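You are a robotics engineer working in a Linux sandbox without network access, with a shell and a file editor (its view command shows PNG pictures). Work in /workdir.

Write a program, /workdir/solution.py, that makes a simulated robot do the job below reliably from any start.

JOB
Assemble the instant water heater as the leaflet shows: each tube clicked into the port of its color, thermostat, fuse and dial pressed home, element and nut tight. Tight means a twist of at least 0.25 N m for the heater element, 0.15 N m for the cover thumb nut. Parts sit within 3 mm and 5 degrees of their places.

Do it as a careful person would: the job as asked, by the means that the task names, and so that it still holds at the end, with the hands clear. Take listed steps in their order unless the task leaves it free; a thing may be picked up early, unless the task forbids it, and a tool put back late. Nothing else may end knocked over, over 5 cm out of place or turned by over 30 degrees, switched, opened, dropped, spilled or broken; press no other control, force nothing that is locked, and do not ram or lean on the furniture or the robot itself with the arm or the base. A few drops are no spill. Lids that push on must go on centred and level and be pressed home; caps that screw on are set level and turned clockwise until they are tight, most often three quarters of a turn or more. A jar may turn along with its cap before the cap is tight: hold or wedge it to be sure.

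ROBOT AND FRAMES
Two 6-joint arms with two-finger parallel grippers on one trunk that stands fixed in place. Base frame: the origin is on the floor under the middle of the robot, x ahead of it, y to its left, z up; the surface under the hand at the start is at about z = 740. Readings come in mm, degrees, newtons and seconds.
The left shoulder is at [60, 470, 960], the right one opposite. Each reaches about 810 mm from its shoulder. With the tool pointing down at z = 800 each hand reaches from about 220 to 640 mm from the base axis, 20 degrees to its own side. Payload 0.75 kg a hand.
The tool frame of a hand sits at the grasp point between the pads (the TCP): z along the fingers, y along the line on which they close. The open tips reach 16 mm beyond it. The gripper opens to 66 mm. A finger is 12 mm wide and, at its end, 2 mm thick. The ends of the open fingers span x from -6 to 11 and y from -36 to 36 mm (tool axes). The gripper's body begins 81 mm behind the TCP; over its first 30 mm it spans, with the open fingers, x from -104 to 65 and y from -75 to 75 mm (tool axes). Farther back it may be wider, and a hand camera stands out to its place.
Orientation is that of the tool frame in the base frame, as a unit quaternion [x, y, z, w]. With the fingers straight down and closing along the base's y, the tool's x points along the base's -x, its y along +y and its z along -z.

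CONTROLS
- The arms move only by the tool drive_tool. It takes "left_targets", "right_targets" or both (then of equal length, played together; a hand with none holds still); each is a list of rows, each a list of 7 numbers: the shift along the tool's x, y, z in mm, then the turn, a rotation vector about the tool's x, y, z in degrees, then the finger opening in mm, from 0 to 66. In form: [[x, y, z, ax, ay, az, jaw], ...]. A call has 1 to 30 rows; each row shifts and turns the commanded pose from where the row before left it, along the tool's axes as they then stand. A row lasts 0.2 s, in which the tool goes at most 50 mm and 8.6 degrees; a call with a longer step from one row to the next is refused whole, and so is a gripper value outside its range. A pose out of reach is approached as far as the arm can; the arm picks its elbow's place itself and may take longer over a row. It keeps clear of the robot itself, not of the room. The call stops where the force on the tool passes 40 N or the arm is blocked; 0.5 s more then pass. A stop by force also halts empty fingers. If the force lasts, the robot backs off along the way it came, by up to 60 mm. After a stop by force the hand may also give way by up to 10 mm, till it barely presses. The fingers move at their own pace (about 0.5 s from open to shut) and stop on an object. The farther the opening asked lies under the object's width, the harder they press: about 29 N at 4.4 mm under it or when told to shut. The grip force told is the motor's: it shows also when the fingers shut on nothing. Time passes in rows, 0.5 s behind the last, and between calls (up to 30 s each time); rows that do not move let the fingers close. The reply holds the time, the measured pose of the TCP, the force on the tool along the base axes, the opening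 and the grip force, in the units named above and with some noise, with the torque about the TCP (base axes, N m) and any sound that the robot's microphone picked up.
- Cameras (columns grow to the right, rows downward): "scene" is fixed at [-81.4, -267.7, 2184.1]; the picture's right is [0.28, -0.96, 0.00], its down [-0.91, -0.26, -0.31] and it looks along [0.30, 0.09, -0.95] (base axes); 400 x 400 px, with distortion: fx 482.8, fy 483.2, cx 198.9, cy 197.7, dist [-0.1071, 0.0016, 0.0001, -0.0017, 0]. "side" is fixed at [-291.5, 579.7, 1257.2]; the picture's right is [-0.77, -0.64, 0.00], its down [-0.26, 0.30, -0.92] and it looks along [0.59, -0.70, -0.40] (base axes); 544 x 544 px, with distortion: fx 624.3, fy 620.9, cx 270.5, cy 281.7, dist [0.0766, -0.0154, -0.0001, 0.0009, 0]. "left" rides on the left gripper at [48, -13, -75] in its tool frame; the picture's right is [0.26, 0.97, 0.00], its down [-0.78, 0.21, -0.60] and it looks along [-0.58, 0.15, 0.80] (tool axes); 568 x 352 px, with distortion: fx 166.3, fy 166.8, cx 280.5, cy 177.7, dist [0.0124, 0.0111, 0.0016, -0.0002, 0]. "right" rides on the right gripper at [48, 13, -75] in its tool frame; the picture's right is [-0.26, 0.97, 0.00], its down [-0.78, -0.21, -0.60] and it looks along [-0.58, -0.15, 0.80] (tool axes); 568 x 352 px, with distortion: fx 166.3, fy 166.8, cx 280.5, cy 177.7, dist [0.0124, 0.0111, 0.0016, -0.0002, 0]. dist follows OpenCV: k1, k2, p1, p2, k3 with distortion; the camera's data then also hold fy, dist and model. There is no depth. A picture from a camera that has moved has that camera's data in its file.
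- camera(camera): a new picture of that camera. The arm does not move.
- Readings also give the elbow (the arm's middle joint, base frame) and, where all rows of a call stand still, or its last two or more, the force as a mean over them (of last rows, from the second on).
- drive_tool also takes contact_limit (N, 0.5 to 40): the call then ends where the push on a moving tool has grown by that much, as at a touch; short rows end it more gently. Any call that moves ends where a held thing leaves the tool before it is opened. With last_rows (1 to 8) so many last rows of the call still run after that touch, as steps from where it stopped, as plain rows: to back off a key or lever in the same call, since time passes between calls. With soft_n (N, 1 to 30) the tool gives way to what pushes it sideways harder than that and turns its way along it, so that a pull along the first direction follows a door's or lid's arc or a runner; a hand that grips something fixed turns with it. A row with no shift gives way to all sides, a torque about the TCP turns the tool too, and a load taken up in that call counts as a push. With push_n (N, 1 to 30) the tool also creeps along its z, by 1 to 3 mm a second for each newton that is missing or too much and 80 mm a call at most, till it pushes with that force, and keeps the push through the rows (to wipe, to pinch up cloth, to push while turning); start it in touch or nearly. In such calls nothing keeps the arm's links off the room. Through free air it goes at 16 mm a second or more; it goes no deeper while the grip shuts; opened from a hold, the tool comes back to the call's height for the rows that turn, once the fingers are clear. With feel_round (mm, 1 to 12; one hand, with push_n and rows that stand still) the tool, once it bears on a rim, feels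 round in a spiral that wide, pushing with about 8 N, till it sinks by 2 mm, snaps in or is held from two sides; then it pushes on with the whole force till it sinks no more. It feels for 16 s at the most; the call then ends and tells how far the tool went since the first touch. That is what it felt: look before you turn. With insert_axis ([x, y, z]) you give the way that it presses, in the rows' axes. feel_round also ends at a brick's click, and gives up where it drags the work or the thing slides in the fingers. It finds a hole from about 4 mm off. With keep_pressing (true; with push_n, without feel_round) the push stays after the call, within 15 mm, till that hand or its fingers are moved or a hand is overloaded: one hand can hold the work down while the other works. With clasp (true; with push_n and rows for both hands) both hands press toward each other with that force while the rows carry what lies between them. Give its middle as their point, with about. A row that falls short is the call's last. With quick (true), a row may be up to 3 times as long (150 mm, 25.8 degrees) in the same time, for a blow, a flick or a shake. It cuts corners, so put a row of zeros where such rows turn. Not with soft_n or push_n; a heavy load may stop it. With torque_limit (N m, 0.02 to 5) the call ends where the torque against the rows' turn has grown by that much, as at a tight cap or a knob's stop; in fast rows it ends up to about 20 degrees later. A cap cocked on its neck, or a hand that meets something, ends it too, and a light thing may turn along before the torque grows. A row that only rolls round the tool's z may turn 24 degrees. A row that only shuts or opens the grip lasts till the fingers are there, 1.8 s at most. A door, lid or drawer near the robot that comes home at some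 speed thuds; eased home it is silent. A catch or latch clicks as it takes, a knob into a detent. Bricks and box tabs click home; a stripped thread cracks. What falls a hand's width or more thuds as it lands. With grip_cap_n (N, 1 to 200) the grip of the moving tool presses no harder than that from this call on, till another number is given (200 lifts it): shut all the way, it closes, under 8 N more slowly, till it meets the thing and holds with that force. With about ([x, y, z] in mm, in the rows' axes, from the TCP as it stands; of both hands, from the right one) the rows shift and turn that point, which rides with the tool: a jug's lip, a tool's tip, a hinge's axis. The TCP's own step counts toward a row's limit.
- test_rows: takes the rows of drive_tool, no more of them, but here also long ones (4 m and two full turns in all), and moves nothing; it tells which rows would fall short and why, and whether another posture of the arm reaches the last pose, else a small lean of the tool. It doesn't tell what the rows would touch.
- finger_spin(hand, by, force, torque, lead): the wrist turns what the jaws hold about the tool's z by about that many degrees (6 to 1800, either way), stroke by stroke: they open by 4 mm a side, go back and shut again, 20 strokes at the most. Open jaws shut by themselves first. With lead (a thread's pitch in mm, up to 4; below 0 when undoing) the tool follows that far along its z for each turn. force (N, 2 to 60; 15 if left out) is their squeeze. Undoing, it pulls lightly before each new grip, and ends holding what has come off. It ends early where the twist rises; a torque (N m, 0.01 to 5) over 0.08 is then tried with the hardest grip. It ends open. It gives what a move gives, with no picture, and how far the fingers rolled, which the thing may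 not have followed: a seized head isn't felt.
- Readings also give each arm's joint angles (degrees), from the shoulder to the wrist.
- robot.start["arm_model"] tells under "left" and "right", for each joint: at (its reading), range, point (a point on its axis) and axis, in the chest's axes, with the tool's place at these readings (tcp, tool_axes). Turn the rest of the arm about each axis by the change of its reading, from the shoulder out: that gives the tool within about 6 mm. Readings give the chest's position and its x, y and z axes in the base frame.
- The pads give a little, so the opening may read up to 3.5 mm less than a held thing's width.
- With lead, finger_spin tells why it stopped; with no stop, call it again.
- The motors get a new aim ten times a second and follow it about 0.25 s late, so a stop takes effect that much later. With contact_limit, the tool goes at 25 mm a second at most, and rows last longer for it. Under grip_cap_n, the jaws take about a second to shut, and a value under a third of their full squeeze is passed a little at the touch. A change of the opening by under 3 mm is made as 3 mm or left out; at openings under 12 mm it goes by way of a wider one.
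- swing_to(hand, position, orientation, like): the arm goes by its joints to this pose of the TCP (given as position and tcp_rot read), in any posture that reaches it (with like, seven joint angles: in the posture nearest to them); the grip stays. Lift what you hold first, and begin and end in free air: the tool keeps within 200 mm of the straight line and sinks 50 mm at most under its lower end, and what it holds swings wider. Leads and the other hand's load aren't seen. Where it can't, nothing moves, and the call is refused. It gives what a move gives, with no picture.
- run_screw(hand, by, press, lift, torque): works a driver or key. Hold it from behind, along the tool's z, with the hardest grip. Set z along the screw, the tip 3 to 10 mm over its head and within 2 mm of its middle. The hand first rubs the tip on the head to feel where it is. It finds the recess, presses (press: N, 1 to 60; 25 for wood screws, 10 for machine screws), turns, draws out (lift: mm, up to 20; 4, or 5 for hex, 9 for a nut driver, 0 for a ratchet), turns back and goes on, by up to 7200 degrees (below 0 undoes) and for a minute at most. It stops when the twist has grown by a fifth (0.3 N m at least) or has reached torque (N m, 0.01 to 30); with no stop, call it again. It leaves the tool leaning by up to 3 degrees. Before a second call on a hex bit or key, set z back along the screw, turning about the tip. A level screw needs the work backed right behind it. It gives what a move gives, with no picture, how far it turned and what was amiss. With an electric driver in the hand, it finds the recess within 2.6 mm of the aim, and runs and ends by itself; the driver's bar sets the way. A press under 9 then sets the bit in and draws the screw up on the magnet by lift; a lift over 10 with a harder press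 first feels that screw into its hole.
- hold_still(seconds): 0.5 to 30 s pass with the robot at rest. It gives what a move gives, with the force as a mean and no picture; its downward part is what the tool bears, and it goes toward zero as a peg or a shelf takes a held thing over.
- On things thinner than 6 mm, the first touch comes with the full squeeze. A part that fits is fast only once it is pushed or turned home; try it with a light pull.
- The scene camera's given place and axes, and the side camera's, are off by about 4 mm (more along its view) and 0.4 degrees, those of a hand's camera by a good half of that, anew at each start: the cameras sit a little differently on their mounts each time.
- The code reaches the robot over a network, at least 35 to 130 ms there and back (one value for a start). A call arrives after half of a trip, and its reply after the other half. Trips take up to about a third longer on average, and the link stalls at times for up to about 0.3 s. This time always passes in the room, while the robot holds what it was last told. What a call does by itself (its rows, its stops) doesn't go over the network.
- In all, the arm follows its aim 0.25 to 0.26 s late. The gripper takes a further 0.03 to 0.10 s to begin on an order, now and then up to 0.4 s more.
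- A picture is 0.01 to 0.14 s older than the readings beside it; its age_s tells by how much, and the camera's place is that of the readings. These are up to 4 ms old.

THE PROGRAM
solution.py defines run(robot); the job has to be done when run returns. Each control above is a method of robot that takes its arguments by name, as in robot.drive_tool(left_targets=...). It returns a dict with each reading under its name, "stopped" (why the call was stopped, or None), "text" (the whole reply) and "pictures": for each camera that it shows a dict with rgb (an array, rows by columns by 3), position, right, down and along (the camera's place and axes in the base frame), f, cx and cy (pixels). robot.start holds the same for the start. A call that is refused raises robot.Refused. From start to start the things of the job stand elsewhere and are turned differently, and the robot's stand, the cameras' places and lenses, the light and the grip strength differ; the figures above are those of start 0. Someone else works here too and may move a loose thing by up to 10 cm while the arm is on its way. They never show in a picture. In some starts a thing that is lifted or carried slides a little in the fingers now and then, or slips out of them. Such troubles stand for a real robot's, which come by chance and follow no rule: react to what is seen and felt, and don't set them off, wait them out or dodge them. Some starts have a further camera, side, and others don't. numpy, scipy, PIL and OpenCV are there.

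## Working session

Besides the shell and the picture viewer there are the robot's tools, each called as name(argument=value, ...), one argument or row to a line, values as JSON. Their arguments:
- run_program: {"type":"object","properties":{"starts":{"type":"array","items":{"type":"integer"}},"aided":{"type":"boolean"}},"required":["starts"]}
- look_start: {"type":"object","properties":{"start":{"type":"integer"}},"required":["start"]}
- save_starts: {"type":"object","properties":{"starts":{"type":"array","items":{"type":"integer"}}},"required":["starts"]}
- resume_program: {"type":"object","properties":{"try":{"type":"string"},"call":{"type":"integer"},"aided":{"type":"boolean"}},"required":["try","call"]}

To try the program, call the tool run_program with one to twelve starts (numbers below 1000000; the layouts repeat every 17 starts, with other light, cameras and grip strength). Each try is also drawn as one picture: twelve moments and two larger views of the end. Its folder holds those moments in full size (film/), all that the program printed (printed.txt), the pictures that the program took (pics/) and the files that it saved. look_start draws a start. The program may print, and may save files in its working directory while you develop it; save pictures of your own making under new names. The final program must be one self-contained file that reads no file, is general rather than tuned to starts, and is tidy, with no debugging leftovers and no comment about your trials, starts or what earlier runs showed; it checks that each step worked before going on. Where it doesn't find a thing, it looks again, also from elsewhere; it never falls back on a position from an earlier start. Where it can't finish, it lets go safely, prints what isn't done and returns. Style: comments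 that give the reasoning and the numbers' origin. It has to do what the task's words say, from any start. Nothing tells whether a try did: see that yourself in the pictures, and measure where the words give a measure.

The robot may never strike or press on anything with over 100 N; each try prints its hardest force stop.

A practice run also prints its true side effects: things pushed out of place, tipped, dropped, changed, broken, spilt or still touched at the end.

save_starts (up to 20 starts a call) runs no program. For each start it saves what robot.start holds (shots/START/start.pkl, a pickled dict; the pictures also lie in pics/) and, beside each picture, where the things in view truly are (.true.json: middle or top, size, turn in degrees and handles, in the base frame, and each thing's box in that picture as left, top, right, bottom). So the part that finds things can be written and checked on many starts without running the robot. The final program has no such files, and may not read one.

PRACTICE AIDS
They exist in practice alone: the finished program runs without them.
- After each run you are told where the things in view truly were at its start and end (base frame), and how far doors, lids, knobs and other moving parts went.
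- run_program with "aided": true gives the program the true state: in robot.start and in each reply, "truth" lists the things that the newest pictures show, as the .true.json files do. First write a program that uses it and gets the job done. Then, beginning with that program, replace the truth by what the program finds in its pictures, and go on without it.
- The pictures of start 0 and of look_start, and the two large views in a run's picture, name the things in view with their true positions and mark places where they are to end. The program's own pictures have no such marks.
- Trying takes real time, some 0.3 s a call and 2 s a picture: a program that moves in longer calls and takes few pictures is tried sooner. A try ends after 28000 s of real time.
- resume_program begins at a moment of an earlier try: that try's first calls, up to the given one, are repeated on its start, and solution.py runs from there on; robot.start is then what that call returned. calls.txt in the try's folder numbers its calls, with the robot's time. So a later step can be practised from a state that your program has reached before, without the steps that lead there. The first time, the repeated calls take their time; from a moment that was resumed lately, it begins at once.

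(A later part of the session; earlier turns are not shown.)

```bash
cd /workdir; ls; wc -l src/*.py solution.py; python3 dev/lint.py dev/core.py; cat dev/mk.sh; cat dev/full.py
```

```text
__pycache__
dev
old
pics
runs
shots
solution.py
src
start0
v
   193 src/a_geom.py
   112 src/b_parts.py
   178 src/c_see.py
   309 src/d_arm.py
   290 src/f_hands.py
   205 src/g_find.py
   242 src/h_steps.py
   163 src/i_job.py
  1795 solution.py
  3487 total
no attr self note_done 1618
no attr self report_find 1226
no attr self report 1515
no attr self note_trouble 1650
unused [] []
long [654, 881, 887, 1008, 1097, 1371, 1437, 1667]
#!/bin/bash
cd /workdir
if [ "$1" = final ]; then cat src/[a-z]_*.py > solution.py; else cat src/[a-z]_*.py dev/dbg.py dev/${1:-exp}.py > solution.py; fi
python3 -m py_compile solution.py && cat src/[a-z]_*.py > dev/core.py

def main(robot): _run(robot)
```

```bash
cd /workdir; cat src/i_job.py src/h_steps.py
```

```text
# ---------------------------------------------------------------- the job

# The arms share little room over the table, but both reach the stand's top with an upright tool.
# The cover waits there, and the plain end of its top serves as a table for handing small parts over.
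COVER_REST = upright((120, 40, STAND_TOP), -90)
PLAIN_END = upright((48, -14, 35))
TRIES = 8


class Job(Fitter):
    """The leaflet's steps."""

    def __init__(self, robot):
        super().__init__(robot)
        self.done = []

    def best_plan(self, part, target, entry, source=None):
        return min((self.plan(arm, part, target, entry, source) for arm in (self.right, self.left)), key=lambda plan: plan.cost)

    def take(self, part, target, entry):
        """Pick the part up, unless it is held already, in the way that suits `target`."""
        if self.part is None:
            self.locate(part)
            plan = self.best_plan(part, target, entry)
            if plan.cost == np.inf:
                part.lose()
                raise Trouble(f"the {part.name} is out of reach")
            self.pick(part, plan)

    def rest_cover(self, cover):
        if self.part is cover or apart(self.locate(cover), COVER_REST) > 30:
            self.take(cover, COVER_REST, 10)
            self.set_down(lambda: COVER_REST)

    def hand_over(self, part):
        cover = self.named("cover")
        self.take(part, self.locate(cover) @ PLAIN_END, 10)
        self.set_down(lambda: cover.place @ PLAIN_END, lambda picture: self.see_standing(picture, cover, 8))

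    def fetch(self, part):
        """Take the part up, by way of the stand if no hand gets it to its seat with ease."""
        cover, stroke = self.named("cover"), part.entry + HOVER
        if self.part is None and part.kind.ledge is not None and not cover.fitted:
            self.locate(part)
            stop = COVER_REST if part is cover else COVER_REST @ PLAIN_END
            direct, onward = (self.best_plan(part, self.seat(part), stroke, source) for source in (part.place, stop))
            if direct.cost > max(8, onward.cost + 6) and self.best_plan(part, stop, 10).arm is not onward.arm:
                self.persist(cover, self.rest_cover)
                if part is not cover:
                    self.persist(part, self.hand_over)
        self.take(part, self.seat(part), stroke)

    def put_in(self, part):
        self.fetch(part)
        arm = self.carrying.arm
        if not self.insert(arm, self.carrying.yaw):
            if part.kind.ledge is not None:
                # The next try begins with a fresh grip.
                self.put_back()
                part.regripped = True
            raise Trouble(f"the {part.name} does not go into its seat")
        self.let_go(arm)
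        if not part.fast:
            self.see_seated(arm, part)

    def install(self, part):
        """One step of the leaflet, from wherever an earlier attempt left off."""
        kind = part.kind
        if not part.fitted:
            self.put_in(part)
        elif not part.fast:
            self.see_seated(self.right, part)
        if kind.twist:
            if not part.fast:
                self.screw(part)
            self.see_seated(self.right, part)
        if kind.face and not part.fast:
            self.press_from_above(part)
        if kind.face and not part.fast and (kind.clicks or self.height(part) > 1.5):
            self.press_from_above(part)
        # A click is proof enough; else the picture, which is good to a millimetre, has to show the part down.
        if kind.clicks and part.fast:
            part.place = self.seat(part)
        if self.height(part) > 2.5:
            part.fitted, part.fast = part.caught, False
            raise Trouble(f"the {part.name} stands {self.height(part):.1f} mm high")
        self.note_done(part, self.height(part), part.fast and kind.clicks)

    def draw_back(self):
        """Get the hands clear after a trouble. What is still held stays held, unless it is fast."""
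        for arm in (self.right, self.left):
            if arm.parked:
                continue
            if self.holds(arm) and self.part.fast:
                self.part = None
            if arm.jaw == 0 and not self.holds(arm):
                arm.grip(max(arm.opening + 11, 20))
            arm.take_over()
            if self.holds(arm) and arm.opening < EMPTY:
                self.part.place = arm.tool @ self.hold
                self.part.lose()
                self.part = None
            arm.slide(np.clip(self.part.entry + 10 - self.above_home(arm), 25, 90) if self.holds(arm) else 30)

    def persist(self, part, step):
        """Do a step, beginning anew as often as need be."""
        for attempt in range(TRIES):
            try:
                if attempt:
                    self.draw_back()
                if self.case_lost:
                    self.find_case()
                if attempt == TRIES // 2 and part:
                    # Perhaps one part has been taken for another.
                    self.find([other for other in self.parts if not other.fitted and other is not self.part])
                return step(part)
            except Trouble as trouble:
                print(f"Trouble: {trouble}.")
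                self.note_trouble()
        raise GivenUp

    def get_ready(self, _):
        for arm in (self.right, self.left):
            arm.take_over()
        self.find_case()
        self.survey(self.right)
        self.survey(self.left)
        self.find(self.parts)

    def assemble(self):
        def farthest_first(parts):
            return sorted(parts, key=lambda part: -np.linalg.norm(self.seat(part)[:3, 3] - self.right.shoulder))

        self.persist(None, self.get_ready)
        # Within a step of the leaflet the far ports come first, so the hand needn't reach past a tube.
        self.parts = [part for _, alike in itertools.groupby(self.parts, lambda part: part.kind) for part in farthest_first(alike)]
        for part in self.parts:
            self.persist(part, self.install)
            self.done.append(part)

    def put_back(self):
        if self.part:
            origin = self.part.place
            self.set_down(lambda: origin)

    def leave(self):
        """Put back what is still held, and take both hands away."""
        for step in (self.draw_back, self.put_back, lambda: self.park(self.right), lambda: self.park(self.left)):
            try:
                step()
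            except Trouble as trouble:
                print(f"Trouble: {trouble}.")


def run(robot):
    job = Job(robot)
    try:
        job.assemble()
    except GivenUp:
        print("Not done:", ", ".join(part.name for part in job.parts if part not in job.done))
    job.leave()


# ---------------------------------------------------------------- fitting parts

# Where a part is offered to its seat, try by try (mm): the seats catch it from about 1.5 mm off.
OFFERS = [(0, 0), (0, 0), (1.6, 0), (-1.6, 0), (0, 1.6), (0, -1.6), (0, 0)]
IN_FINGERS = (8, 13, 18, 22, 26)       # N; under more a part slides up between the pads
FROM_ABOVE = (10, 18, 24, 29, 34)      # N; the robot stops by itself where it reads 40
CHECKS = [(0, 10, 0, 0, 90), (60, 10, 0, 0, 90), (-60, 10, 0, 0, 90)]       # views of a seat, given as in SURVEY
SPIN_ROOM = 10                         # the fingers open this much for the way back of a stroke


class Fitter(Finder):
    """Puts parts into their seats and makes them fast."""

    def seat(self, part, height=0):
        return self.case @ shifted(part.seat, z=height)

    def height(self, part):
        return part.place[2, 3] - self.seat(part)[2, 3]

    def above_home(self, arm):
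        return self.foot(arm)[2] - self.seat(self.part)[2, 3]

    def approach(self, arm, yaw, target, see_base):
        """Bring the held part's foot to 3 mm over `target()`, looking again and again on the way
        down at the part and, with `see_base`, at what it goes onto."""
        def goal_seen():
            picture = arm.look()
            self.see_held(arm, picture)
            if see_base:
                see_base(picture)
            return self.held_goal(target(), yaw)

        if np.linalg.norm(self.foot(arm) - target()[:3, 3]) > 25:
            self.travel(arm, arm.raised(arm.joints_for(self.held_goal(target(), yaw)), HOVER), stay_high=True)
            above = arm.raised(arm.joints_for(goal_seen()), HOVER)
            if np.abs(above - arm.joints).max() > 0.3:
                arm.follow(np.linspace(arm.joints, above, 4), 25)
        for gap, within in ((6, 2), (3, 0.6)):
            goal = goal_seen()
            self.line_up(arm, goal, self.hold[:3, 3], within)
            self.lower(arm, goal, self.hold[:3, 3], gap, 2)

    def set_down(self, target, see_base=None):
        part, arm = self.part, self.carrying.arm
        self.approach(arm, self.carrying.yaw, lambda: shifted(target(), z=part.kind.draw - 2), see_base)
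        if part.kind.draw > 12:
            arm.slide(8 - part.kind.draw, 4)
        self.touch_down(arm, lambda: self.foot(arm)[2] - target()[2, 3])
        level = target()[2, 3]
        self.let_go(arm)
        part.place = upright((*part.place[:2, 3], level), heading(part.place[:3, 0]))

    def slide_in(self, arm, yaw):
        """Lower the held part from just over its seat; tell whether it got as far as it slides freely."""
        part, circled = self.part, 0
        for _ in range(16):
            before = self.above_home(arm)
            wanted = max(part.rest - 2.5, part.entry - 3.5 if before > part.entry - 2 else before - 10)
            if before < part.entry - 2 and wanted > part.rest + 10:
                # Over a long way the shoulder's arc would stray from the seat's axis.
                arm.follow(arm.line(arm.joints, self.held_goal(self.seat(part, wanted), yaw)), 4)
                stuck = self.above_home(arm) > before - 3
            else:
                arm.dip(np.clip(before - wanted, 2, 7))
                stuck = self.above_home(arm) > before - 0.6 * np.clip(before - wanted, 2, 7) or wanted < part.rest
            if stuck:
                # Borne down by about 4 N, the part drops as the circle takes it over the opening.
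                before = self.above_home(arm)
                arm.circle(self.hold[:3, 3], 2.8)
                circled = 0 if self.above_home(arm) < before - 1.5 else circled + 1
            if stuck and self.above_home(arm) < part.rest + 2:
                return True
            if circled == (1 if before > part.entry - 2 else 2):
                break
        return False

    def insert(self, arm, yaw):
        """Put the held part into its seat, and press it if it clicks; tell whether it is in."""
        part, arm.heard = self.part, ""
        for count, offer in enumerate(OFFERS, 1):
            # The cover hides the case from the hand that holds it.
            self.approach(arm, yaw, lambda: shifted(self.seat(part, part.entry), *offer), None if part.kind is COVER else self.see_case)
            if self.slide_in(arm, yaw):
                if part.kind.clicks and self.press(arm, self.hold[:3, 3], lambda: self.above_home(arm), IN_FINGERS):
                    part.fitted = part.caught = part.fast = True
                # On the rim of a shallow seat a part stands hardly higher than in it. That shows
                # on the wide gasket; the others are let go without a click only as a last resort.
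                if (part.fast or part.entry - part.rest > 3 or (part.regripped and count == len(OFFERS))
                        or (part.kind is GASKET and self.in_seat(arm.look(), part) is not None)):
                    return True
            arm.relax()
            arm.slide(max(6, part.entry + 10 - self.above_home(arm)))
        return False

    def press(self, arm, point, left, forces):
        """Press straight down, harder and harder, till there is a click; `left()` is the way still to go."""
        for force in forces:
            try:
                arm.ease(arm.pushing(arm.joints_for(shifted(arm.tool, z=-np.clip(left(), 0, 3))), force, point))
            except Stopped:
                break
            if "snap" in arm.heard or left() < -5 or arm.reply[arm.side + "_force"][2] > 32:
                break
        return "snap" in arm.heard

    def press_from_above(self, part):
        """Press a part that stands in its seat with the fingertips, which cannot slide as a grip does."""
        kind, (height, opening) = part.kind, part.kind.face
        obstacles, choices = self.obstacles(part), []
        for arm, lean, turn in itertools.product((self.right, self.left), range(0, 40, 4), kind.widths):
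            # A leaning fingertip presses with its front corner.
            axes, point = tool_axes(turn, lean), np.array([TIP_FRONT - 1 if lean else 3.8, 0, TIP_Z])
            tool = pose(axes, [0, 0, height] - axes @ point)
            choices.append((lean / 2 + self.cost(arm, self.seat(part) @ tool, opening, 12, obstacles, 0), arm, tool, point))
        cost, arm, tool, point = min(choices, key=lambda choice: choice[0])
        if cost == np.inf:
            raise Trouble(f"the top of the {part.name} is out of reach")
        above = arm.raised(arm.joints_for(self.seat(part) @ tool), kind.top - height + part.rest + HOVER)
        arm.jaw, arm.heard = opening + 20, ""
        if np.abs(above - arm.joints).max() < 12 and not arm.parked:
            arm.follow(np.linspace(arm.joints, above, 4), 10)
        else:
            self.travel(arm, above)
        self.see_seated(arm, part)
        arm.grip(opening)
        goal = self.seat(part, self.height(part)) @ tool
        self.line_up(arm, goal, point, 1)
        self.lower(arm, goal, point, 3, 2)
        self.line_up(arm, goal, point, 1)
        arm.dip(6)
        if self.press(arm, point, lambda: carry(arm.tool, point)[2] - self.seat(part, height)[2, 3], FROM_ABOVE):
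            part.caught = part.fast = True
        arm.relax()
        arm.slide(kind.top - height + 12)
        arm.take_over()
        arm.grip(OPEN - 20)
        if not part.fast:
            self.see_seated(arm, part)

    def in_seat(self, picture, part):
        """The part's pose if the picture shows it in its seat, home or still resting on it."""
        self.see_case(picture)
        kind, seat = part.kind, self.seat(part)
        guess = seat if kind.keyed else upright(seat[:3, 3], heading(part.place[:3, 0]))
        starts = [(0, 0, z, 0, 0, turn) for z in {0, part.rest} for turn in ((0, -15, 15) if kind is ELEMENT else (0,))]
        # A gasket that misses lies beside its seat; the other parts can only stand too high.
        sigma = (2, 2, 0.3, 0.3, 0.3, 8) if kind is GASKET else (0.3, 0.3, 5, 0.3, 0.3, 8)
        match = measure_widely(kind.shape, guess, sigma, [picture], starts, screens=self.solids(part) + placed(CASE.solids, self.case))
        offset = (inverse(seat) @ match.place)[:3, 3]
        if match.support > 0.5 and np.hypot(*offset[:2]) < 2 and -3 < offset[2] < part.rest + 3:
            return match.place

    def see_seated(self, arm, part):
        """Make sure that a part is in its seat: from where the hand is, else from over that seat."""
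        for view in CHECKS if arm.parked else (None, *CHECKS):
            picture = self.view_case(arm, self.case @ upright((*part.seat[:2, 3], 0)), *view) if view else arm.look()
            place = self.in_seat(picture, part) if picture else None
            if place is not None:
                part.place, part.fitted = place, True
                return
        part.fitted = part.caught
        raise Trouble(f"the {part.name} is not seen in its seat")

    # ---- threads

    def plan_strokes(self, arm, part):
        """The tool's pose on the seat, and the rolls from and to which it turns without touching anything."""
        kind, seat, obstacles = part.kind, self.seat(part), self.obstacles(part)
        points = hand_points(kind.widths[0] + SPIN_ROOM)
        points, choices = points[points[:, 2] < TIP_Z - 4], []
        for lean, swing in itertools.product(range(0, 30, 2), (0, -25, 25)):
            tool = holding(kind, heading(seat[:3, 3] - arm.shoulder) - heading(seat[:3, 0]) + swing, lean)
            if not arm.reaches(seat @ tool, bend=26):
                continue
            # Rolled about a leaning axis, the pads tilt on the part; they bear up to 5 degrees.
            widest = 145 if lean <= 5 else int(np.degrees(np.arcsin(5 / lean)))
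            free = np.array([roll for roll in range(-widest, widest + 1, 3)
                             if clearance(carry(seat @ rolled(tool, roll), points), obstacles).min() > 3.5])
            for run in np.split(free, np.flatnonzero(np.diff(free) > 3) + 1):
                if len(run) > 5:
                    spare = max(0, np.ptp(run) - 200) / 2
                    choices.append((np.ptp(run) - 2 * spare - 3 * lean - abs(swing) / 5, tool, run[0] + spare, run[-1] - spare))
            if choices and max(choice[0] for choice in choices) > 60:
                break
        if not choices:
            raise Trouble(f"there is no room to turn the {part.name}")
        return max(choices, key=lambda choice: choice[0])[1:]

    def stroke(self, arm, angle, twist, torques):
        """Turn the gripped part clockwise in steps, adding the torque read at each to `torques`.

        Returns the angle turned and the twist reached, which is the torque beyond that of free
        turning. The stroke ends once the part stands still, since slipping pads wander off it.
        """
        steps, twists = int(np.ceil(angle / 20)), []
        for step in range(1, steps + 1):
            arm.roll(angle / steps)
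            torques.append(-arm.tool[:3, 2] @ arm.reply[arm.side + "_wrist_torque"])
            twists.append(torques[-1] - np.median(torques))
            # A reading is good to 0.05 N m, so one has to be well over the mark or two just over it.
            reached = max(twists[-1] - 0.08, min(twists[-2:]) - 0.01 if step > 1 else 0)
            if reached >= twist or (step > 2 and min(twists[-3:]) > twist / 2):
                break
        return angle * step / steps, reached

    def screw(self, part):
        """Turn a part that rests on its thread, stroke by stroke, till it is tight."""
        arm, kind, width = self.right, part.kind, part.kind.widths[0]
        tool, first, last = self.plan_strokes(arm, part)

        def goal():
            # One height serves from the first turn to the last: the part sinks by 5 mm only.
            return upright((*part.place[:2, 3], self.seat(part)[2, 3]), heading(self.case[:3, 0])) @ rolled(tool, first)

        arm.jaw = width + SPIN_ROOM
        self.straddle(arm, part, goal, feel=False)
        # The wrist's friction reads 0.1 to 0.2 N m; the readings of free turning soon replace this guess.
        torques, turned, twist, hard_strokes, missed = [0.15] * 3, 0, 0, 0, 0
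        # 5 mm of a 1 mm thread are 1800 degrees.
        while turned < 3200 and hard_strokes < 4 and missed < 4:
            angle = 0
            if self.shut(arm, width):
                if turned < 300:
                    arm.dip(3)          # till the thread has taken, the part needs bearing down
                angle, twist = self.stroke(arm, last - first, kind.twist, torques)
                self.report(arm, part, turned + angle, torques[-10:])
                arm.roll(-1)
            turned, hard_strokes, missed = turned + angle, hard_strokes + (twist > kind.twist / 2), 0 if angle else missed + 1
            part.caught, part.fast = part.caught or turned > 360, twist >= kind.twist
            arm.grip(width + SPIN_ROOM)
            if part.fast:
                break
            if angle:
                arm.roll(1 - angle)
            self.line_up(arm, goal(), PINCH, 1.5)
            self.lower(arm, goal(), PINCH, 2 * missed, 1.8)
        arm.slide(kind.top - kind.grip + 12)
        arm.take_over()
        if not part.fast:
            raise Trouble(f"the {part.name} took a twist of {twist:.2f} N m only")
```

run_program(
  starts=[1,2,10,14,6,9,3,5,7,8,11,12],
)

```text
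start 1: the program ran to its end; ended at 670 s after 372 calls; force stops 0; side effects: none; picture: runs/026_start1/film.png
truly, at the start (base frame, mm): instant heater case middle [384.0, -59.0, 839.0], turned -64.0 degrees; heater gasket middle [292.0, 272.0, 748.0], turned -89.0 degrees; port collet middle [366.0, -287.0, 751.0], turned -98.0 degrees; port collet middle [356.0, -357.0, 751.0], turned -98.0 degrees; port collet middle [346.0, -426.0, 751.0], turned -98.0 degrees; wiring cover middle [482.0, 204.0, 768.0], turned -89.0 degrees; heater element middle [298.0, 132.0, 790.0], turned -89.0 degrees; thermostat middle [297.0, 202.0, 766.0], turned -89.0 degrees; thermal fuse middle [367.0, 272.0, 752.0], turned -89.0 degrees; cover thumb nut middle [284.0, -296.0, 750.0], turned -98.0 degrees; thermostat dial middle [270.0, -395.0, 751.0], turned -98.0 degrees; blue inlet tube middle [465.0, -302.0, 794.0], turned -98.0 degrees; white vent tube middle [455.0, -371.0, 794.0], turned -98.0 degrees; red outlet tube middle [445.0, -440.0, 794.0], turned -98.0 degrees; tube tray middle [376.0, -360.0, 757.0], turned -98.0 degrees; heater tray middle [397.0, 203.0, 778.0], turned -89.0 degrees
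truly, at the end (base frame, mm): instant heater case middle [382.0, -58.0, 839.0], turned -64.0 degrees; heater gasket middle [344.0, -24.0, 883.0], turned -154.0 degrees; port collet middle [366.0, -287.0, 751.0], turned -98.0 degrees; port collet middle [356.0, -357.0, 751.0], turned -98.0 degrees; port collet middle [346.0, -426.0, 751.0], turned -98.0 degrees; wiring cover middle [441.0, 161.0, 772.0], turned -86.0 degrees; heater element middle [344.0, -25.0, 861.0], turned -102.0 degrees; thermostat middle [297.0, 202.0, 766.0], turned -89.0 degrees; thermal fuse middle [367.0, 272.0, 752.0], turned -89.0 degrees; cover thumb nut middle [284.0, -296.0, 750.0], turned -98.0 degrees; thermostat dial middle [270.0, -395.0, 751.0], turned -98.0 degrees; blue inlet tube middle [465.0, -302.0, 794.0], turned -98.0 degrees; white vent tube middle [455.0, -371.0, 794.0], turned -98.0 degrees; red outlet tube middle [445.0, -440.0, 794.0], turned -98.0 degrees; tube tray middle [376.0, -360.0, 757.0], turned -98.0 degrees; heater tray middle [397.0, 203.0, 778.0], turned -89.0 degrees

start 2: the program ran to its end; ended at 1526 s after 914 calls; force stops 2, the hardest at 40 N; side effects: none; picture: runs/026_start2/film.png
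truly, at the start (base frame, mm): instant heater case middle [415.0, -111.0, 839.0], turned 23.0 degrees; heater gasket middle [368.0, 210.0, 748.0], turned -85.0 degrees; port collet middle [413.0, -337.0, 751.0], turned -93.0 degrees; port collet middle [410.0, -407.0, 751.0], turned -93.0 degrees; port collet middle [407.0, -477.0, 751.0], turned -93.0 degrees; wiring cover middle [563.0, 157.0, 768.0], turned -85.0 degrees; heater element middle [385.0, 71.0, 790.0], turned -85.0 degrees; thermostat middle [379.0, 140.0, 766.0], turned -85.0 degrees; thermal fuse middle [443.0, 216.0, 752.0], turned -85.0 degrees; cover thumb nut middle [332.0, -353.0, 750.0], turned -93.0 degrees; thermostat dial middle [328.0, -453.0, 751.0], turned -93.0 degrees; blue inlet tube middle [513.0, -341.0, 794.0], turned -93.0 degrees; white vent tube middle [510.0, -411.0, 794.0], turned -93.0 degrees; red outlet tube middle [507.0, -481.0, 794.0], turned -93.0 degrees; tube tray middle [430.0, -408.0, 757.0], turned -93.0 degrees; heater tray middle [479.0, 149.0, 778.0], turned -85.0 degrees
truly, at the end (base frame, mm): instant heater case middle [414.0, -111.0, 839.0], turned 22.0 degrees; heater gasket middle [378.0, -146.0, 883.0], turned -170.0 degrees; port collet middle [397.0, -66.0, 892.0], turned -118.0 degrees; port collet middle [448.0, -45.0, 892.0], turned -132.0 degrees; port collet middle [346.0, -87.0, 892.0], turned 8.0 degrees; wiring cover middle [423.0, -129.0, 903.0], turned 22.0 degrees; heater element middle [378.0, -147.0, 861.0], turned -107.0 degrees; thermostat middle [465.0, -96.0, 902.0], turned -157.0 degrees; thermal fuse middle [479.0, -131.0, 887.0], turned 86.0 degrees; cover thumb nut middle [332.0, -353.0, 750.0], turned -93.0 degrees;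 thermostat dial middle [328.0, -453.0, 751.0], turned -93.0 degrees; blue inlet tube middle [513.0, -341.0, 794.0], turned -93.0 degrees; white vent tube middle [510.0, -411.0, 794.0], turned -93.0 degrees; red outlet tube middle [507.0, -481.0, 794.0], turned -93.0 degrees; tube tray middle [430.0, -407.0, 757.0], turned -93.0 degrees; heater tray middle [477.0, 148.0, 778.0], turned -85.0 degrees

start 10: the program ran to its end; ended at 1921 s after 1086 calls; force stops 0; side effects: none; picture: runs/026_start10/film.png
truly, at the start (base frame, mm): instant heater case middle [413.0, -127.0, 839.0], turned -114.0 degrees; heater gasket middle [310.0, 195.0, 748.0], turned -85.0 degrees; port collet middle [418.0, -331.0, 751.0], turned -90.0 degrees; port collet middle [418.0, -401.0, 751.0], turned -90.0 degrees; port collet middle [419.0, -471.0, 751.0], turned -90.0 degrees; wiring cover middle [505.0, 142.0, 768.0], turned -85.0 degrees; heater element middle [327.0, 56.0, 790.0], turned -85.0 degrees; thermostat middle [321.0, 126.0, 766.0], turned -85.0 degrees; thermal fuse middle [384.0, 202.0, 752.0], turned -85.0 degrees; cover thumb nut middle [338.0, -352.0, 750.0], turned -90.0 degrees; thermostat dial middle [339.0, -452.0, 751.0], turned -90.0 degrees; blue inlet tube middle [518.0, -330.0, 794.0], turned -90.0 degrees; white vent tube middle [518.0, -400.0, 794.0], turned -90.0 degrees; red outlet tube middle [519.0, -470.0, 794.0], turned -90.0 degrees; tube tray middle [438.0, -401.0, 757.0], turned -90.0 degrees; heater tray middle [420.0, 135.0, 778.0], turned -85.0 degrees
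truly, at the end (base frame, mm): instant heater case middle [412.0, -125.0, 839.0], turned -114.0 degrees; heater gasket middle [413.0, -74.0, 883.0], turned -174.0 degrees; port collet middle [478.0, -95.0, 892.0], turned 29.0 degrees; port collet middle [433.0, -195.0, 892.0], turned -159.0 degrees; port collet middle [455.0, -145.0, 892.0], turned 30.0 degrees; wiring cover middle [393.0, -116.0, 903.0], turned -115.0 degrees; heater element middle [413.0, -74.0, 861.0], turned -102.0 degrees; thermostat middle [386.0, -170.0, 902.0], turned -113.0 degrees; thermal fuse middle [351.0, -154.0, 887.0], turned 149.0 degrees; cover thumb nut middle [391.0, -122.0, 934.0], turned -67.0 degrees; thermostat dial middle [386.0, -170.0, 922.0], turned -40.0 degrees; blue inlet tube middle [478.0, -95.0, 929.0], turned -68.0 degrees; white vent tube middle [455.0, -145.0, 929.0], turned -42.0 degrees; red outlet tube middle [433.0, -195.0, 929.0], turned -56.0 degrees; tube tray middle [438.0, -401.0, 757.0], turned -89.0 degrees; heater tray middle [420.0, 134.0, 778.0], turned -85.0 degrees

start 14: the program ran to its end; ended at 2374 s after 1403 calls; force stops 0; side effects: none; picture: runs/026_start14/film.png
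truly, at the start (base frame, mm): instant heater case middle [421.0, -114.0, 839.0], turned -105.0 degrees; heater gasket middle [306.0, 234.0, 748.0], turned -90.0 degrees; port collet middle [412.0, -371.0, 751.0], turned -90.0 degrees; port collet middle [412.0, -441.0, 751.0], turned -90.0 degrees; port collet middle [412.0, -511.0, 751.0], turned -90.0 degrees; wiring cover middle [498.0, 149.0, 768.0], turned -80.0 degrees; heater element middle [312.0, 94.0, 790.0], turned -90.0 degrees; thermostat middle [311.0, 164.0, 766.0], turned -90.0 degrees; thermal fuse middle [381.0, 234.0, 752.0], turned -90.0 degrees; cover thumb nut middle [332.0, -391.0, 750.0], turned -90.0 degrees; thermostat dial middle [332.0, -491.0, 751.0], turned -90.0 degrees; blue inlet tube middle [512.0, -370.0, 794.0], turned -90.0 degrees; white vent tube middle [512.0, -440.0, 794.0], turned -90.0 degrees; red outlet tube middle [512.0, -510.0, 794.0], turned -90.0 degrees; tube tray middle [432.0, -441.0, 757.0], turned -90.0 degrees; heater tray middle [411.0, 164.0, 778.0], turned -90.0 degrees
truly, at the end (base frame, mm): instant heater case middle [420.0, -114.0, 839.0], turned -104.0 degrees; heater gasket middle [411.0, -63.0, 883.0], turned 152.0 degrees; port collet middle [479.0, -73.0, 892.0], turned -126.0 degrees; port collet middle [466.0, -126.0, 892.0], turned -128.0 degrees; port collet middle [453.0, -179.0, 892.0], turned 21.0 degrees; wiring cover middle [400.0, -109.0, 903.0], turned -105.0 degrees; heater element middle [412.0, -63.0, 861.0], turned -101.0 degrees; thermostat middle [402.0, -162.0, 901.0], turned -104.0 degrees; thermal fuse middle [365.0, -153.0, 887.0], turned 8.0 degrees; cover thumb nut middle [399.0, -114.0, 934.0], turned -84.0 degrees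; thermostat dial middle [402.0, -162.0, 922.0], turned -29.0 degrees; blue inlet tube middle [480.0, -72.0, 929.0], turned -57.0 degrees; white vent tube middle [466.0, -125.0, 929.0], turned -46.0 degrees; red outlet tube middle [453.0, -179.0, 929.0], turned -53.0 degrees; tube tray middle [432.0, -441.0, 757.0], turned -90.0 degrees; heater tray middle [411.0, 164.0, 778.0], turned -90.0 degrees

start 6: the program ran to its end; ended at 1838 s after 1085 calls; force stops 2, the hardest at 41 N; side effects: none; picture: runs/026_start6/film.png
truly, at the start (base frame, mm): instant heater case middle [441.0, -134.0, 839.0], turned 115.0 degrees; heater gasket middle [374.0, 207.0, 748.0], turned -95.0 degrees; port collet middle [394.0, -357.0, 751.0], turned -88.0 degrees; port collet middle [396.0, -427.0, 751.0], turned -88.0 degrees; port collet middle [397.0, -497.0, 751.0], turned -88.0 degrees; wiring cover middle [558.0, 121.0, 768.0], turned -95.0 degrees; heater element middle [367.0, 67.0, 790.0], turned -95.0 degrees; thermostat middle [373.0, 137.0, 766.0], turned -95.0 degrees; thermal fuse middle [449.0, 201.0, 752.0], turned -95.0 degrees; cover thumb nut middle [314.0, -379.0, 750.0], turned -88.0 degrees; thermostat dial middle [317.0, -479.0, 751.0], turned -88.0 degrees; blue inlet tube middle [494.0, -354.0, 794.0], turned -88.0 degrees; white vent tube middle [496.0, -424.0, 794.0], turned -88.0 degrees; red outlet tube middle [497.0, -494.0, 794.0], turned -88.0 degrees; tube tray middle [416.0, -426.0, 757.0], turned -88.0 degrees
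truly, at the end (base frame, mm): instant heater case middle [441.0, -136.0, 839.0], turned 115.0 degrees; heater gasket middle [478.0, -170.0, 883.0], turned 163.0 degrees; port collet middle [374.0, -106.0, 892.0], turned 75.0 degrees; port collet middle [420.0, -206.0, 892.0], turned -125.0 degrees; port collet middle [397.0, -156.0, 892.0], turned 28.0 degrees; wiring cover middle [460.0, -127.0, 903.0], turned 116.0 degrees; heater element middle [479.0, -170.0, 861.0], turned -102.0 degrees; thermostat middle [424.0, -86.0, 901.0], turned -65.0 degrees; thermal fuse middle [458.0, -70.0, 887.0], turned 168.0 degrees; cover thumb nut middle [456.0, -122.0, 934.0], turned -73.0 degrees; thermostat dial middle [424.0, -86.0, 922.0], turned -8.0 degrees; blue inlet tube middle [420.0, -206.0, 929.0], turned -64.0 degrees; white vent tube middle [397.0, -156.0, 929.0], turned -49.0 degrees; red outlet tube middle [374.0, -106.0, 929.0], turned -35.0 degrees; tube tray middle [416.0, -426.0, 757.0], turned -88.0 degrees; heater tray middle [472.0, 128.0, 778.0], turned -95.0 degrees

start 9: the program ran to its end; ended at 1850 s after 1093 calls; force stops 0; side effects: none; picture: runs/026_start9/film.png
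truly, at the start (base frame, mm): instant heater case middle [435.0, -135.0, 839.0], turned -29.0 degrees; heater gasket middle [358.0, 210.0, 748.0], turned -88.0 degrees; port collet middle [401.0, -363.0, 751.0], turned -91.0 degrees; port collet middle [399.0, -433.0, 751.0], turned -91.0 degrees; port collet middle [397.0, -503.0, 751.0], turned -91.0 degrees; wiring cover middle [550.0, 145.0, 768.0], turned -88.0 degrees; heater element middle [367.0, 70.0, 790.0], turned -88.0 degrees; thermostat middle [365.0, 140.0, 766.0], turned -88.0 degrees; thermal fuse middle [433.0, 212.0, 752.0], turned -88.0 degrees; cover thumb nut middle [320.0, -381.0, 750.0], turned -91.0 degrees; thermostat dial middle [318.0, -481.0, 751.0], turned -91.0 degrees; blue inlet tube middle [501.0, -365.0, 794.0], turned -91.0 degrees; white vent tube middle [499.0, -435.0, 794.0], turned -91.0 degrees; red outlet tube middle [497.0, -505.0, 794.0], turned -91.0 degrees; heater tray middle [465.0, 143.0, 778.0], turned -88.0 degrees; tube tray middle [419.0, -433.0, 757.0], turned -91.0 degrees
truly, at the end (base frame, mm): instant heater case middle [435.0, -135.0, 839.0], turned -30.0 degrees; heater gasket middle [383.0, -129.0, 883.0], turned 152.0 degrees; port collet middle [458.0, -93.0, 892.0], turned -124.0 degrees; port collet middle [411.0, -66.0, 892.0], turned -152.0 degrees; port collet middle [506.0, -120.0, 892.0], turned 16.0 degrees; wiring cover middle [425.0, -152.0, 903.0], turned -29.0 degrees; heater element middle [384.0, -129.0, 861.0], turned -120.0 degrees; thermostat middle [477.0, -165.0, 902.0], turned 151.0 degrees; thermal fuse middle [459.0, -198.0, 887.0], turned -148.0 degrees; cover thumb nut middle [430.0, -155.0, 934.0], turned -79.0 degrees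; thermostat dial middle [477.0, -165.0, 922.0], turned -63.0 degrees; blue inlet tube middle [411.0, -66.0, 929.0], turned -59.0 degrees; white vent tube middle [458.0, -93.0, 929.0], turned -48.0 degrees; red outlet tube middle [506.0, -120.0, 929.0], turned -47.0 degrees; tube tray middle [419.0, -433.0, 757.0], turned -91.0 degrees; heater tray middle [465.0, 142.0, 778.0], turned -88.0 degrees

start 3: the program ran to its end; ended at 864 s after 394 calls; force stops 0; side effects: inst cover is still touched; picture: runs/026_start3/film.png
truly, at the start (base frame, mm): instant heater case middle [459.0, -69.0, 839.0], turned -121.0 degrees; heater gasket middle [321.0, 271.0, 748.0], turned -93.0 degrees; port collet middle [404.0, -272.0, 751.0], turned -90.0 degrees; port collet middle [404.0, -342.0, 751.0], turned -90.0 degrees; port collet middle [404.0, -412.0, 751.0], turned -90.0 degrees; wiring cover middle [506.0, 190.0, 768.0], turned -93.0 degrees; heater element middle [318.0, 131.0, 790.0], turned -93.0 degrees; thermostat middle [322.0, 201.0, 766.0], turned -93.0 degrees; thermal fuse middle [396.0, 267.0, 752.0], turned -93.0 degrees; cover thumb nut middle [324.0, -292.0, 750.0], turned -90.0 degrees; thermostat dial middle [324.0, -392.0, 751.0], turned -90.0 degrees; blue inlet tube middle [504.0, -271.0, 794.0], turned -90.0 degrees; white vent tube middle [504.0, -341.0, 794.0], turned -90.0 degrees; red outlet tube middle [504.0, -411.0, 794.0], turned -90.0 degrees; tube tray middle [424.0, -342.0, 757.0], turned -90.0 degrees; heater tray middle [422.0, 195.0, 778.0], turned -93.0 degrees
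truly, at the end (base frame, mm): instant heater case middle [459.0, -69.0, 839.0], turned -121.0 degrees; heater gasket middle [100.0, -6.0, 872.0], turned -152.0 degrees; port collet middle [404.0, -272.0, 751.0], turned -90.0 degrees; port collet middle [404.0, -342.0, 751.0], turned -90.0 degrees; port collet middle [404.0, -412.0, 751.0], turned -90.0 degrees; wiring cover middle [114.0, 49.0, 857.0], turned -89.0 degrees; heater element middle [318.0, 131.0, 790.0], turned -93.0 degrees; thermostat middle [322.0, 201.0, 766.0], turned -93.0 degrees; thermal fuse middle [396.0, 267.0, 752.0], turned -93.0 degrees; cover thumb nut middle [324.0, -292.0, 750.0], turned -90.0 degrees; thermostat dial middle [324.0, -392.0, 751.0], turned -90.0 degrees; blue inlet tube middle [504.0, -271.0, 794.0], turned -90.0 degrees; white vent tube middle [504.0, -341.0, 794.0], turned -90.0 degrees; red outlet tube middle [504.0, -411.0, 794.0], turned -90.0 degrees; tube tray middle [424.0, -342.0, 757.0], turned -90.0 degrees; heater tray middle [422.0, 195.0, 778.0], turned -93.0 degrees

start 5: the program ran to its end; ended at 1978 s after 1158 calls; force stops 3, the hardest at 40 N; side effects: none; picture: runs/026_start5/film.png
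truly, at the start (base frame, mm): instant heater case middle [460.0, -72.0, 839.0], turned -58.0 degrees; heater gasket middle [354.0, 288.0, 748.0], turned -96.0 degrees; port collet middle [396.0, -265.0, 751.0], turned -91.0 degrees; port collet middle [394.0, -335.0, 751.0], turned -91.0 degrees; port collet middle [393.0, -404.0, 751.0], turned -91.0 degrees; wiring cover middle [501.0, 168.0, 768.0], turned 11.0 degrees; heater element middle [344.0, 148.0, 790.0], turned -96.0 degrees; thermostat middle [351.0, 218.0, 766.0], turned -96.0 degrees; thermal fuse middle [428.0, 280.0, 752.0], turned -96.0 degrees; cover thumb nut middle [316.0, -283.0, 750.0], turned -91.0 degrees; thermostat dial middle [313.0, -382.0, 751.0], turned -91.0 degrees; blue inlet tube middle [496.0, -267.0, 794.0], turned -91.0 degrees; white vent tube middle [494.0, -337.0, 794.0], turned -91.0 degrees; red outlet tube middle [492.0, -407.0, 794.0], turned -91.0 degrees; heater tray middle [451.0, 207.0, 778.0], turned -96.0 degrees; tube tray middle [414.0, -335.0, 757.0], turned -91.0 degrees
truly, at the end (base frame, mm): instant heater case middle [459.0, -71.0, 839.0], turned -58.0 degrees; heater gasket middle [418.0, -42.0, 883.0], turned -127.0 degrees; port collet middle [529.0, -93.0, 892.0], turned -40.0 degrees; port collet middle [500.0, -46.0, 892.0], turned -11.0 degrees; wiring cover middle [443.0, -81.0, 903.0], turned -60.0 degrees; heater element middle [418.0, -42.0, 861.0], turned -99.0 degrees; thermostat middle [482.0, -118.0, 902.0], turned -57.0 degrees; thermal fuse middle [450.0, -138.0, 887.0], turned -172.0 degrees; cover thumb nut middle [446.0, -87.0, 934.0], turned -102.0 degrees; thermostat dial middle [482.0, -118.0, 922.0], turned -106.0 degrees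; blue inlet tube middle [472.0, 1.0, 929.0], turned -77.0 degrees; white vent tube middle [500.0, -46.0, 929.0], turned -56.0 degrees; red outlet tube middle [529.0, -93.0, 929.0], turned -67.0 degrees; tube tray middle [414.0, -335.0, 757.0], turned -91.0 degrees; heater tray middle [450.0, 207.0, 778.0], turned -96.0 degrees

start 7: the program ran to its end; ended at 2465 s after 1407 calls; force stops 4, the hardest at 40 N; side effects: none; picture: runs/026_start7/film.png
truly, at the start (base frame, mm): instant heater case middle [453.0, -33.0, 839.0], turned -17.0 degrees; heater gasket middle [326.0, 286.0, 748.0], turned -89.0 degrees; port collet middle [408.0, -298.0, 751.0], turned -85.0 degrees; port collet middle [415.0, -368.0, 751.0], turned -85.0 degrees; port collet middle [421.0, -438.0, 751.0], turned -85.0 degrees; wiring cover middle [517.0, 219.0, 768.0], turned -89.0 degrees; heater element middle [332.0, 146.0, 790.0], turned -89.0 degrees; thermostat middle [332.0, 216.0, 766.0], turned -89.0 degrees; thermal fuse middle [401.0, 287.0, 752.0], turned -89.0 degrees; cover thumb nut middle [330.0, -326.0, 750.0], turned -85.0 degrees; thermostat dial middle [340.0, -425.0, 751.0], turned -85.0 degrees; blue inlet tube middle [508.0, -289.0, 794.0], turned -85.0 degrees; white vent tube middle [514.0, -359.0, 794.0], turned -85.0 degrees; red outlet tube middle [521.0, -428.0, 794.0], turned -85.0 degrees; tube tray middle [435.0, -366.0, 757.0], turned -85.0 degrees; heater tray middle [432.0, 218.0, 778.0], turned -89.0 degrees
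truly, at the end (base frame, mm): instant heater case middle [454.0, -43.0, 839.0], turned -22.0 degrees; heater gasket middle [403.0, -43.0, 883.0], turned 145.0 degrees; port collet middle [523.0, -19.0, 892.0], turned -26.0 degrees; port collet middle [472.0, 2.0, 892.0], turned -55.0 degrees; port collet middle [421.0, 22.0, 892.0], turned 120.0 degrees; wiring cover middle [447.0, -62.0, 903.0], turned -20.0 degrees; heater element middle [403.0, -44.0, 861.0], turned -92.0 degrees; thermostat middle [500.0, -67.0, 902.0], turned 158.0 degrees; thermal fuse middle [486.0, -102.0, 887.0], turned -116.0 degrees; cover thumb nut middle [452.0, -63.0, 934.0], turned -110.0 degrees; thermostat dial middle [501.0, -67.0, 923.0], turned 147.0 degrees; blue inlet tube middle [421.0, 22.0, 929.0], turned -67.0 degrees; white vent tube middle [472.0, 2.0, 929.0], turned -47.0 degrees; red outlet tube middle [523.0, -19.0, 929.0], turned 158.0 degrees; tube tray middle [434.0, -366.0, 757.0], turned -85.0 degrees; heater tray middle [432.0, 217.0, 778.0], turned -89.0 degrees

start 8: the program ran to its end; ended at 1672 s after 985 calls; force stops 0; side effects: none; picture: runs/026_start8/film.png
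truly, at the start (base frame, mm): instant heater case middle [363.0, -63.0, 839.0], turned -165.0 degrees; heater gasket middle [302.0, 263.0, 748.0], turned -89.0 degrees; port collet middle [365.0, -251.0, 751.0], turned -99.0 degrees; port collet middle [355.0, -320.0, 751.0], turned -99.0 degrees; port collet middle [344.0, -389.0, 751.0], turned -99.0 degrees; wiring cover middle [493.0, 197.0, 768.0], turned -89.0 degrees; heater element middle [309.0, 124.0, 790.0], turned -89.0 degrees; thermostat middle [308.0, 194.0, 766.0], turned -89.0 degrees; thermal fuse middle [377.0, 265.0, 752.0], turned -89.0 degrees; cover thumb nut middle [283.0, -258.0, 750.0], turned -99.0 degrees; thermostat dial middle [268.0, -357.0, 751.0], turned -99.0 degrees; blue inlet tube middle [464.0, -266.0, 794.0], turned -99.0 degrees; white vent tube middle [453.0, -335.0, 794.0], turned -99.0 degrees; red outlet tube middle [443.0, -404.0, 794.0], turned -99.0 degrees; heater tray middle [408.0, 195.0, 778.0], turned -89.0 degrees; tube tray middle [374.0, -323.0, 757.0], turned -99.0 degrees
truly, at the end (base frame, mm): instant heater case middle [364.0, -61.0, 839.0], turned -165.0 degrees; heater gasket middle [404.0, -30.0, 883.0], turned -119.0 degrees; port collet middle [430.0, -94.0, 892.0], turned -86.0 degrees; port collet middle [376.0, -107.0, 892.0], turned -143.0 degrees; port collet middle [323.0, -121.0, 892.0], turned -147.0 degrees; wiring cover middle [359.0, -42.0, 903.0], turned -164.0 degrees; thermal fuse middle [303.0, -32.0, 887.0], turned -120.0 degrees; cover thumb nut middle [284.0, -258.0, 750.0], turned -99.0 degrees; thermostat dial middle [269.0, -357.0, 751.0], turned -99.0 degrees; blue inlet tube middle [466.0, -265.0, 794.0], turned -98.0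 degrees; white vent tube middle [455.0, -335.0, 794.0], turned -99.0 degrees; red outlet tube middle [445.0, -404.0, 794.0], turned -99.0 degrees; tube tray middle [376.0, -323.0, 757.0], turned -98.0 degrees; heater tray middle [408.0, 195.0, 778.0], turned -89.0 degrees; instant water heater leaflet middle [746.0, -316.0, 873.0], turned -90.0 degrees

start 11: the program ran to its end; ended at 1952 s after 1171 calls; force stops 1, the hardest at 40 N; side effects: none; picture: runs/026_start11/film.png
truly, at the start (base frame, mm): instant heater case middle [438.0, -138.0, 839.0], turned 94.0 degrees; heater gasket middle [335.0, 230.0, 748.0], turned -94.0 degrees; port collet middle [421.0, -365.0, 751.0], turned -99.0 degrees; port collet middle [409.0, -434.0, 751.0], turned -99.0 degrees; port collet middle [398.0, -503.0, 751.0], turned -99.0 degrees; wiring cover middle [519.0, 146.0, 768.0], turned -94.0 degrees; heater element middle [329.0, 90.0, 790.0], turned -94.0 degrees; thermostat middle [334.0, 160.0, 766.0], turned -94.0 degrees; thermal fuse middle [409.0, 224.0, 752.0], turned -94.0 degrees; cover thumb nut middle [338.0, -372.0, 750.0], turned -99.0 degrees; thermostat dial middle [322.0, -470.0, 751.0], turned -99.0 degrees; blue inlet tube middle [519.0, -381.0, 794.0], turned -99.0 degrees; white vent tube middle [508.0, -450.0, 794.0], turned -99.0 degrees; red outlet tube middle [497.0, -519.0, 794.0], turned -99.0 degrees; tube tray middle [429.0, -437.0, 757.0], turned -99.0 degrees; heater tray middle [434.0, 152.0, 778.0], turned -94.0 degrees
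truly, at the end (base frame, mm): instant heater case middle [439.0, -141.0, 839.0], turned 93.0 degrees; heater gasket middle [462.0, -186.0, 883.0], turned 166.0 degrees; port collet middle [391.0, -143.0, 892.0], turned -133.0 degrees; port collet middle [389.0, -88.0, 892.0], turned -123.0 degrees; port collet middle [394.0, -198.0, 892.0], turned 7.0 degrees; wiring cover middle [459.0, -140.0, 903.0], turned 93.0 degrees; heater element middle [462.0, -187.0, 861.0], turned -154.0 degrees; thermostat middle [442.0, -88.0, 902.0], turned -87.0 degrees; thermal fuse middle [480.0, -87.0, 887.0], turned 152.0 degrees; cover thumb nut middle [459.0, -134.0, 934.0], turned -132.0 degrees; thermostat dial middle [442.0, -88.0, 922.0], turned -23.0 degrees; blue inlet tube middle [394.0, -198.0, 929.0], turned -83.0 degrees; white vent tube middle [391.0, -143.0, 929.0], turned -52.0 degrees; red outlet tube middle [388.0, -88.0, 929.0], turned -52.0 degrees; tube tray middle [429.0, -438.0, 757.0], turned -99.0 degrees; heater tray middle [434.0, 152.0, 778.0], turned -94.0 degrees

start 12: the program ran to its end; ended at 861 s after 412 calls; force stops 0; side effects: inst cover is still touched; picture: runs/026_start12/film.png
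truly, at the start (base frame, mm): instant heater case middle [369.0, -122.0, 839.0], turned -114.0 degrees; heater gasket middle [345.0, 223.0, 748.0], turned -89.0 degrees; port collet middle [401.0, -320.0, 751.0], turned -86.0 degrees; port collet middle [406.0, -390.0, 751.0], turned -86.0 degrees; port collet middle [411.0, -460.0, 751.0], turned -86.0 degrees; wiring cover middle [535.0, 155.0, 768.0], turned -89.0 degrees; heater element middle [351.0, 83.0, 790.0], turned -89.0 degrees; thermostat middle [350.0, 153.0, 766.0], turned -89.0 degrees; thermal fuse middle [420.0, 224.0, 752.0], turned -89.0 degrees; cover thumb nut middle [323.0, -346.0, 750.0], turned -86.0 degrees; thermostat dial middle [330.0, -445.0, 751.0], turned -86.0 degrees; blue inlet tube middle [501.0, -313.0, 794.0], turned -86.0 degrees; white vent tube middle [506.0, -383.0, 794.0], turned -86.0 degrees; red outlet tube middle [511.0, -452.0, 794.0], turned -86.0 degrees; tube tray middle [426.0, -388.0, 757.0], turned -86.0 degrees; heater tray middle [450.0, 154.0, 778.0], turned -89.0 degrees
truly, at the end (base frame, mm): instant heater case middle [369.0, -122.0, 839.0], turned -114.0 degrees; heater gasket middle [113.0, -10.0, 872.0], turned -141.0 degrees; port collet middle [401.0, -320.0, 751.0], turned -86.0 degrees; port collet middle [406.0, -390.0, 751.0], turned -86.0 degrees; port collet middle [411.0, -460.0, 751.0], turned -86.0 degrees; wiring cover middle [127.0, 43.0, 857.0], turned -90.0 degrees; heater element middle [351.0, 83.0, 790.0], turned -89.0 degrees; thermostat middle [350.0, 153.0, 766.0], turned -89.0 degrees; thermal fuse middle [420.0, 224.0, 752.0], turned -89.0 degrees; cover thumb nut middle [323.0, -346.0, 750.0], turned -86.0 degrees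; thermostat dial middle [330.0, -445.0, 751.0], turned -86.0 degrees; blue inlet tube middle [501.0, -313.0, 794.0], turned -86.0 degrees; white vent tube middle [506.0, -383.0, 794.0], turned -86.0 degrees; red outlet tube middle [511.0, -452.0, 794.0], turned -86.0 degrees; tube tray middle [426.0, -388.0, 757.0], turned -86.0 degrees; heater tray middle [450.0, 154.0, 778.0], turned -89.0 degrees
```

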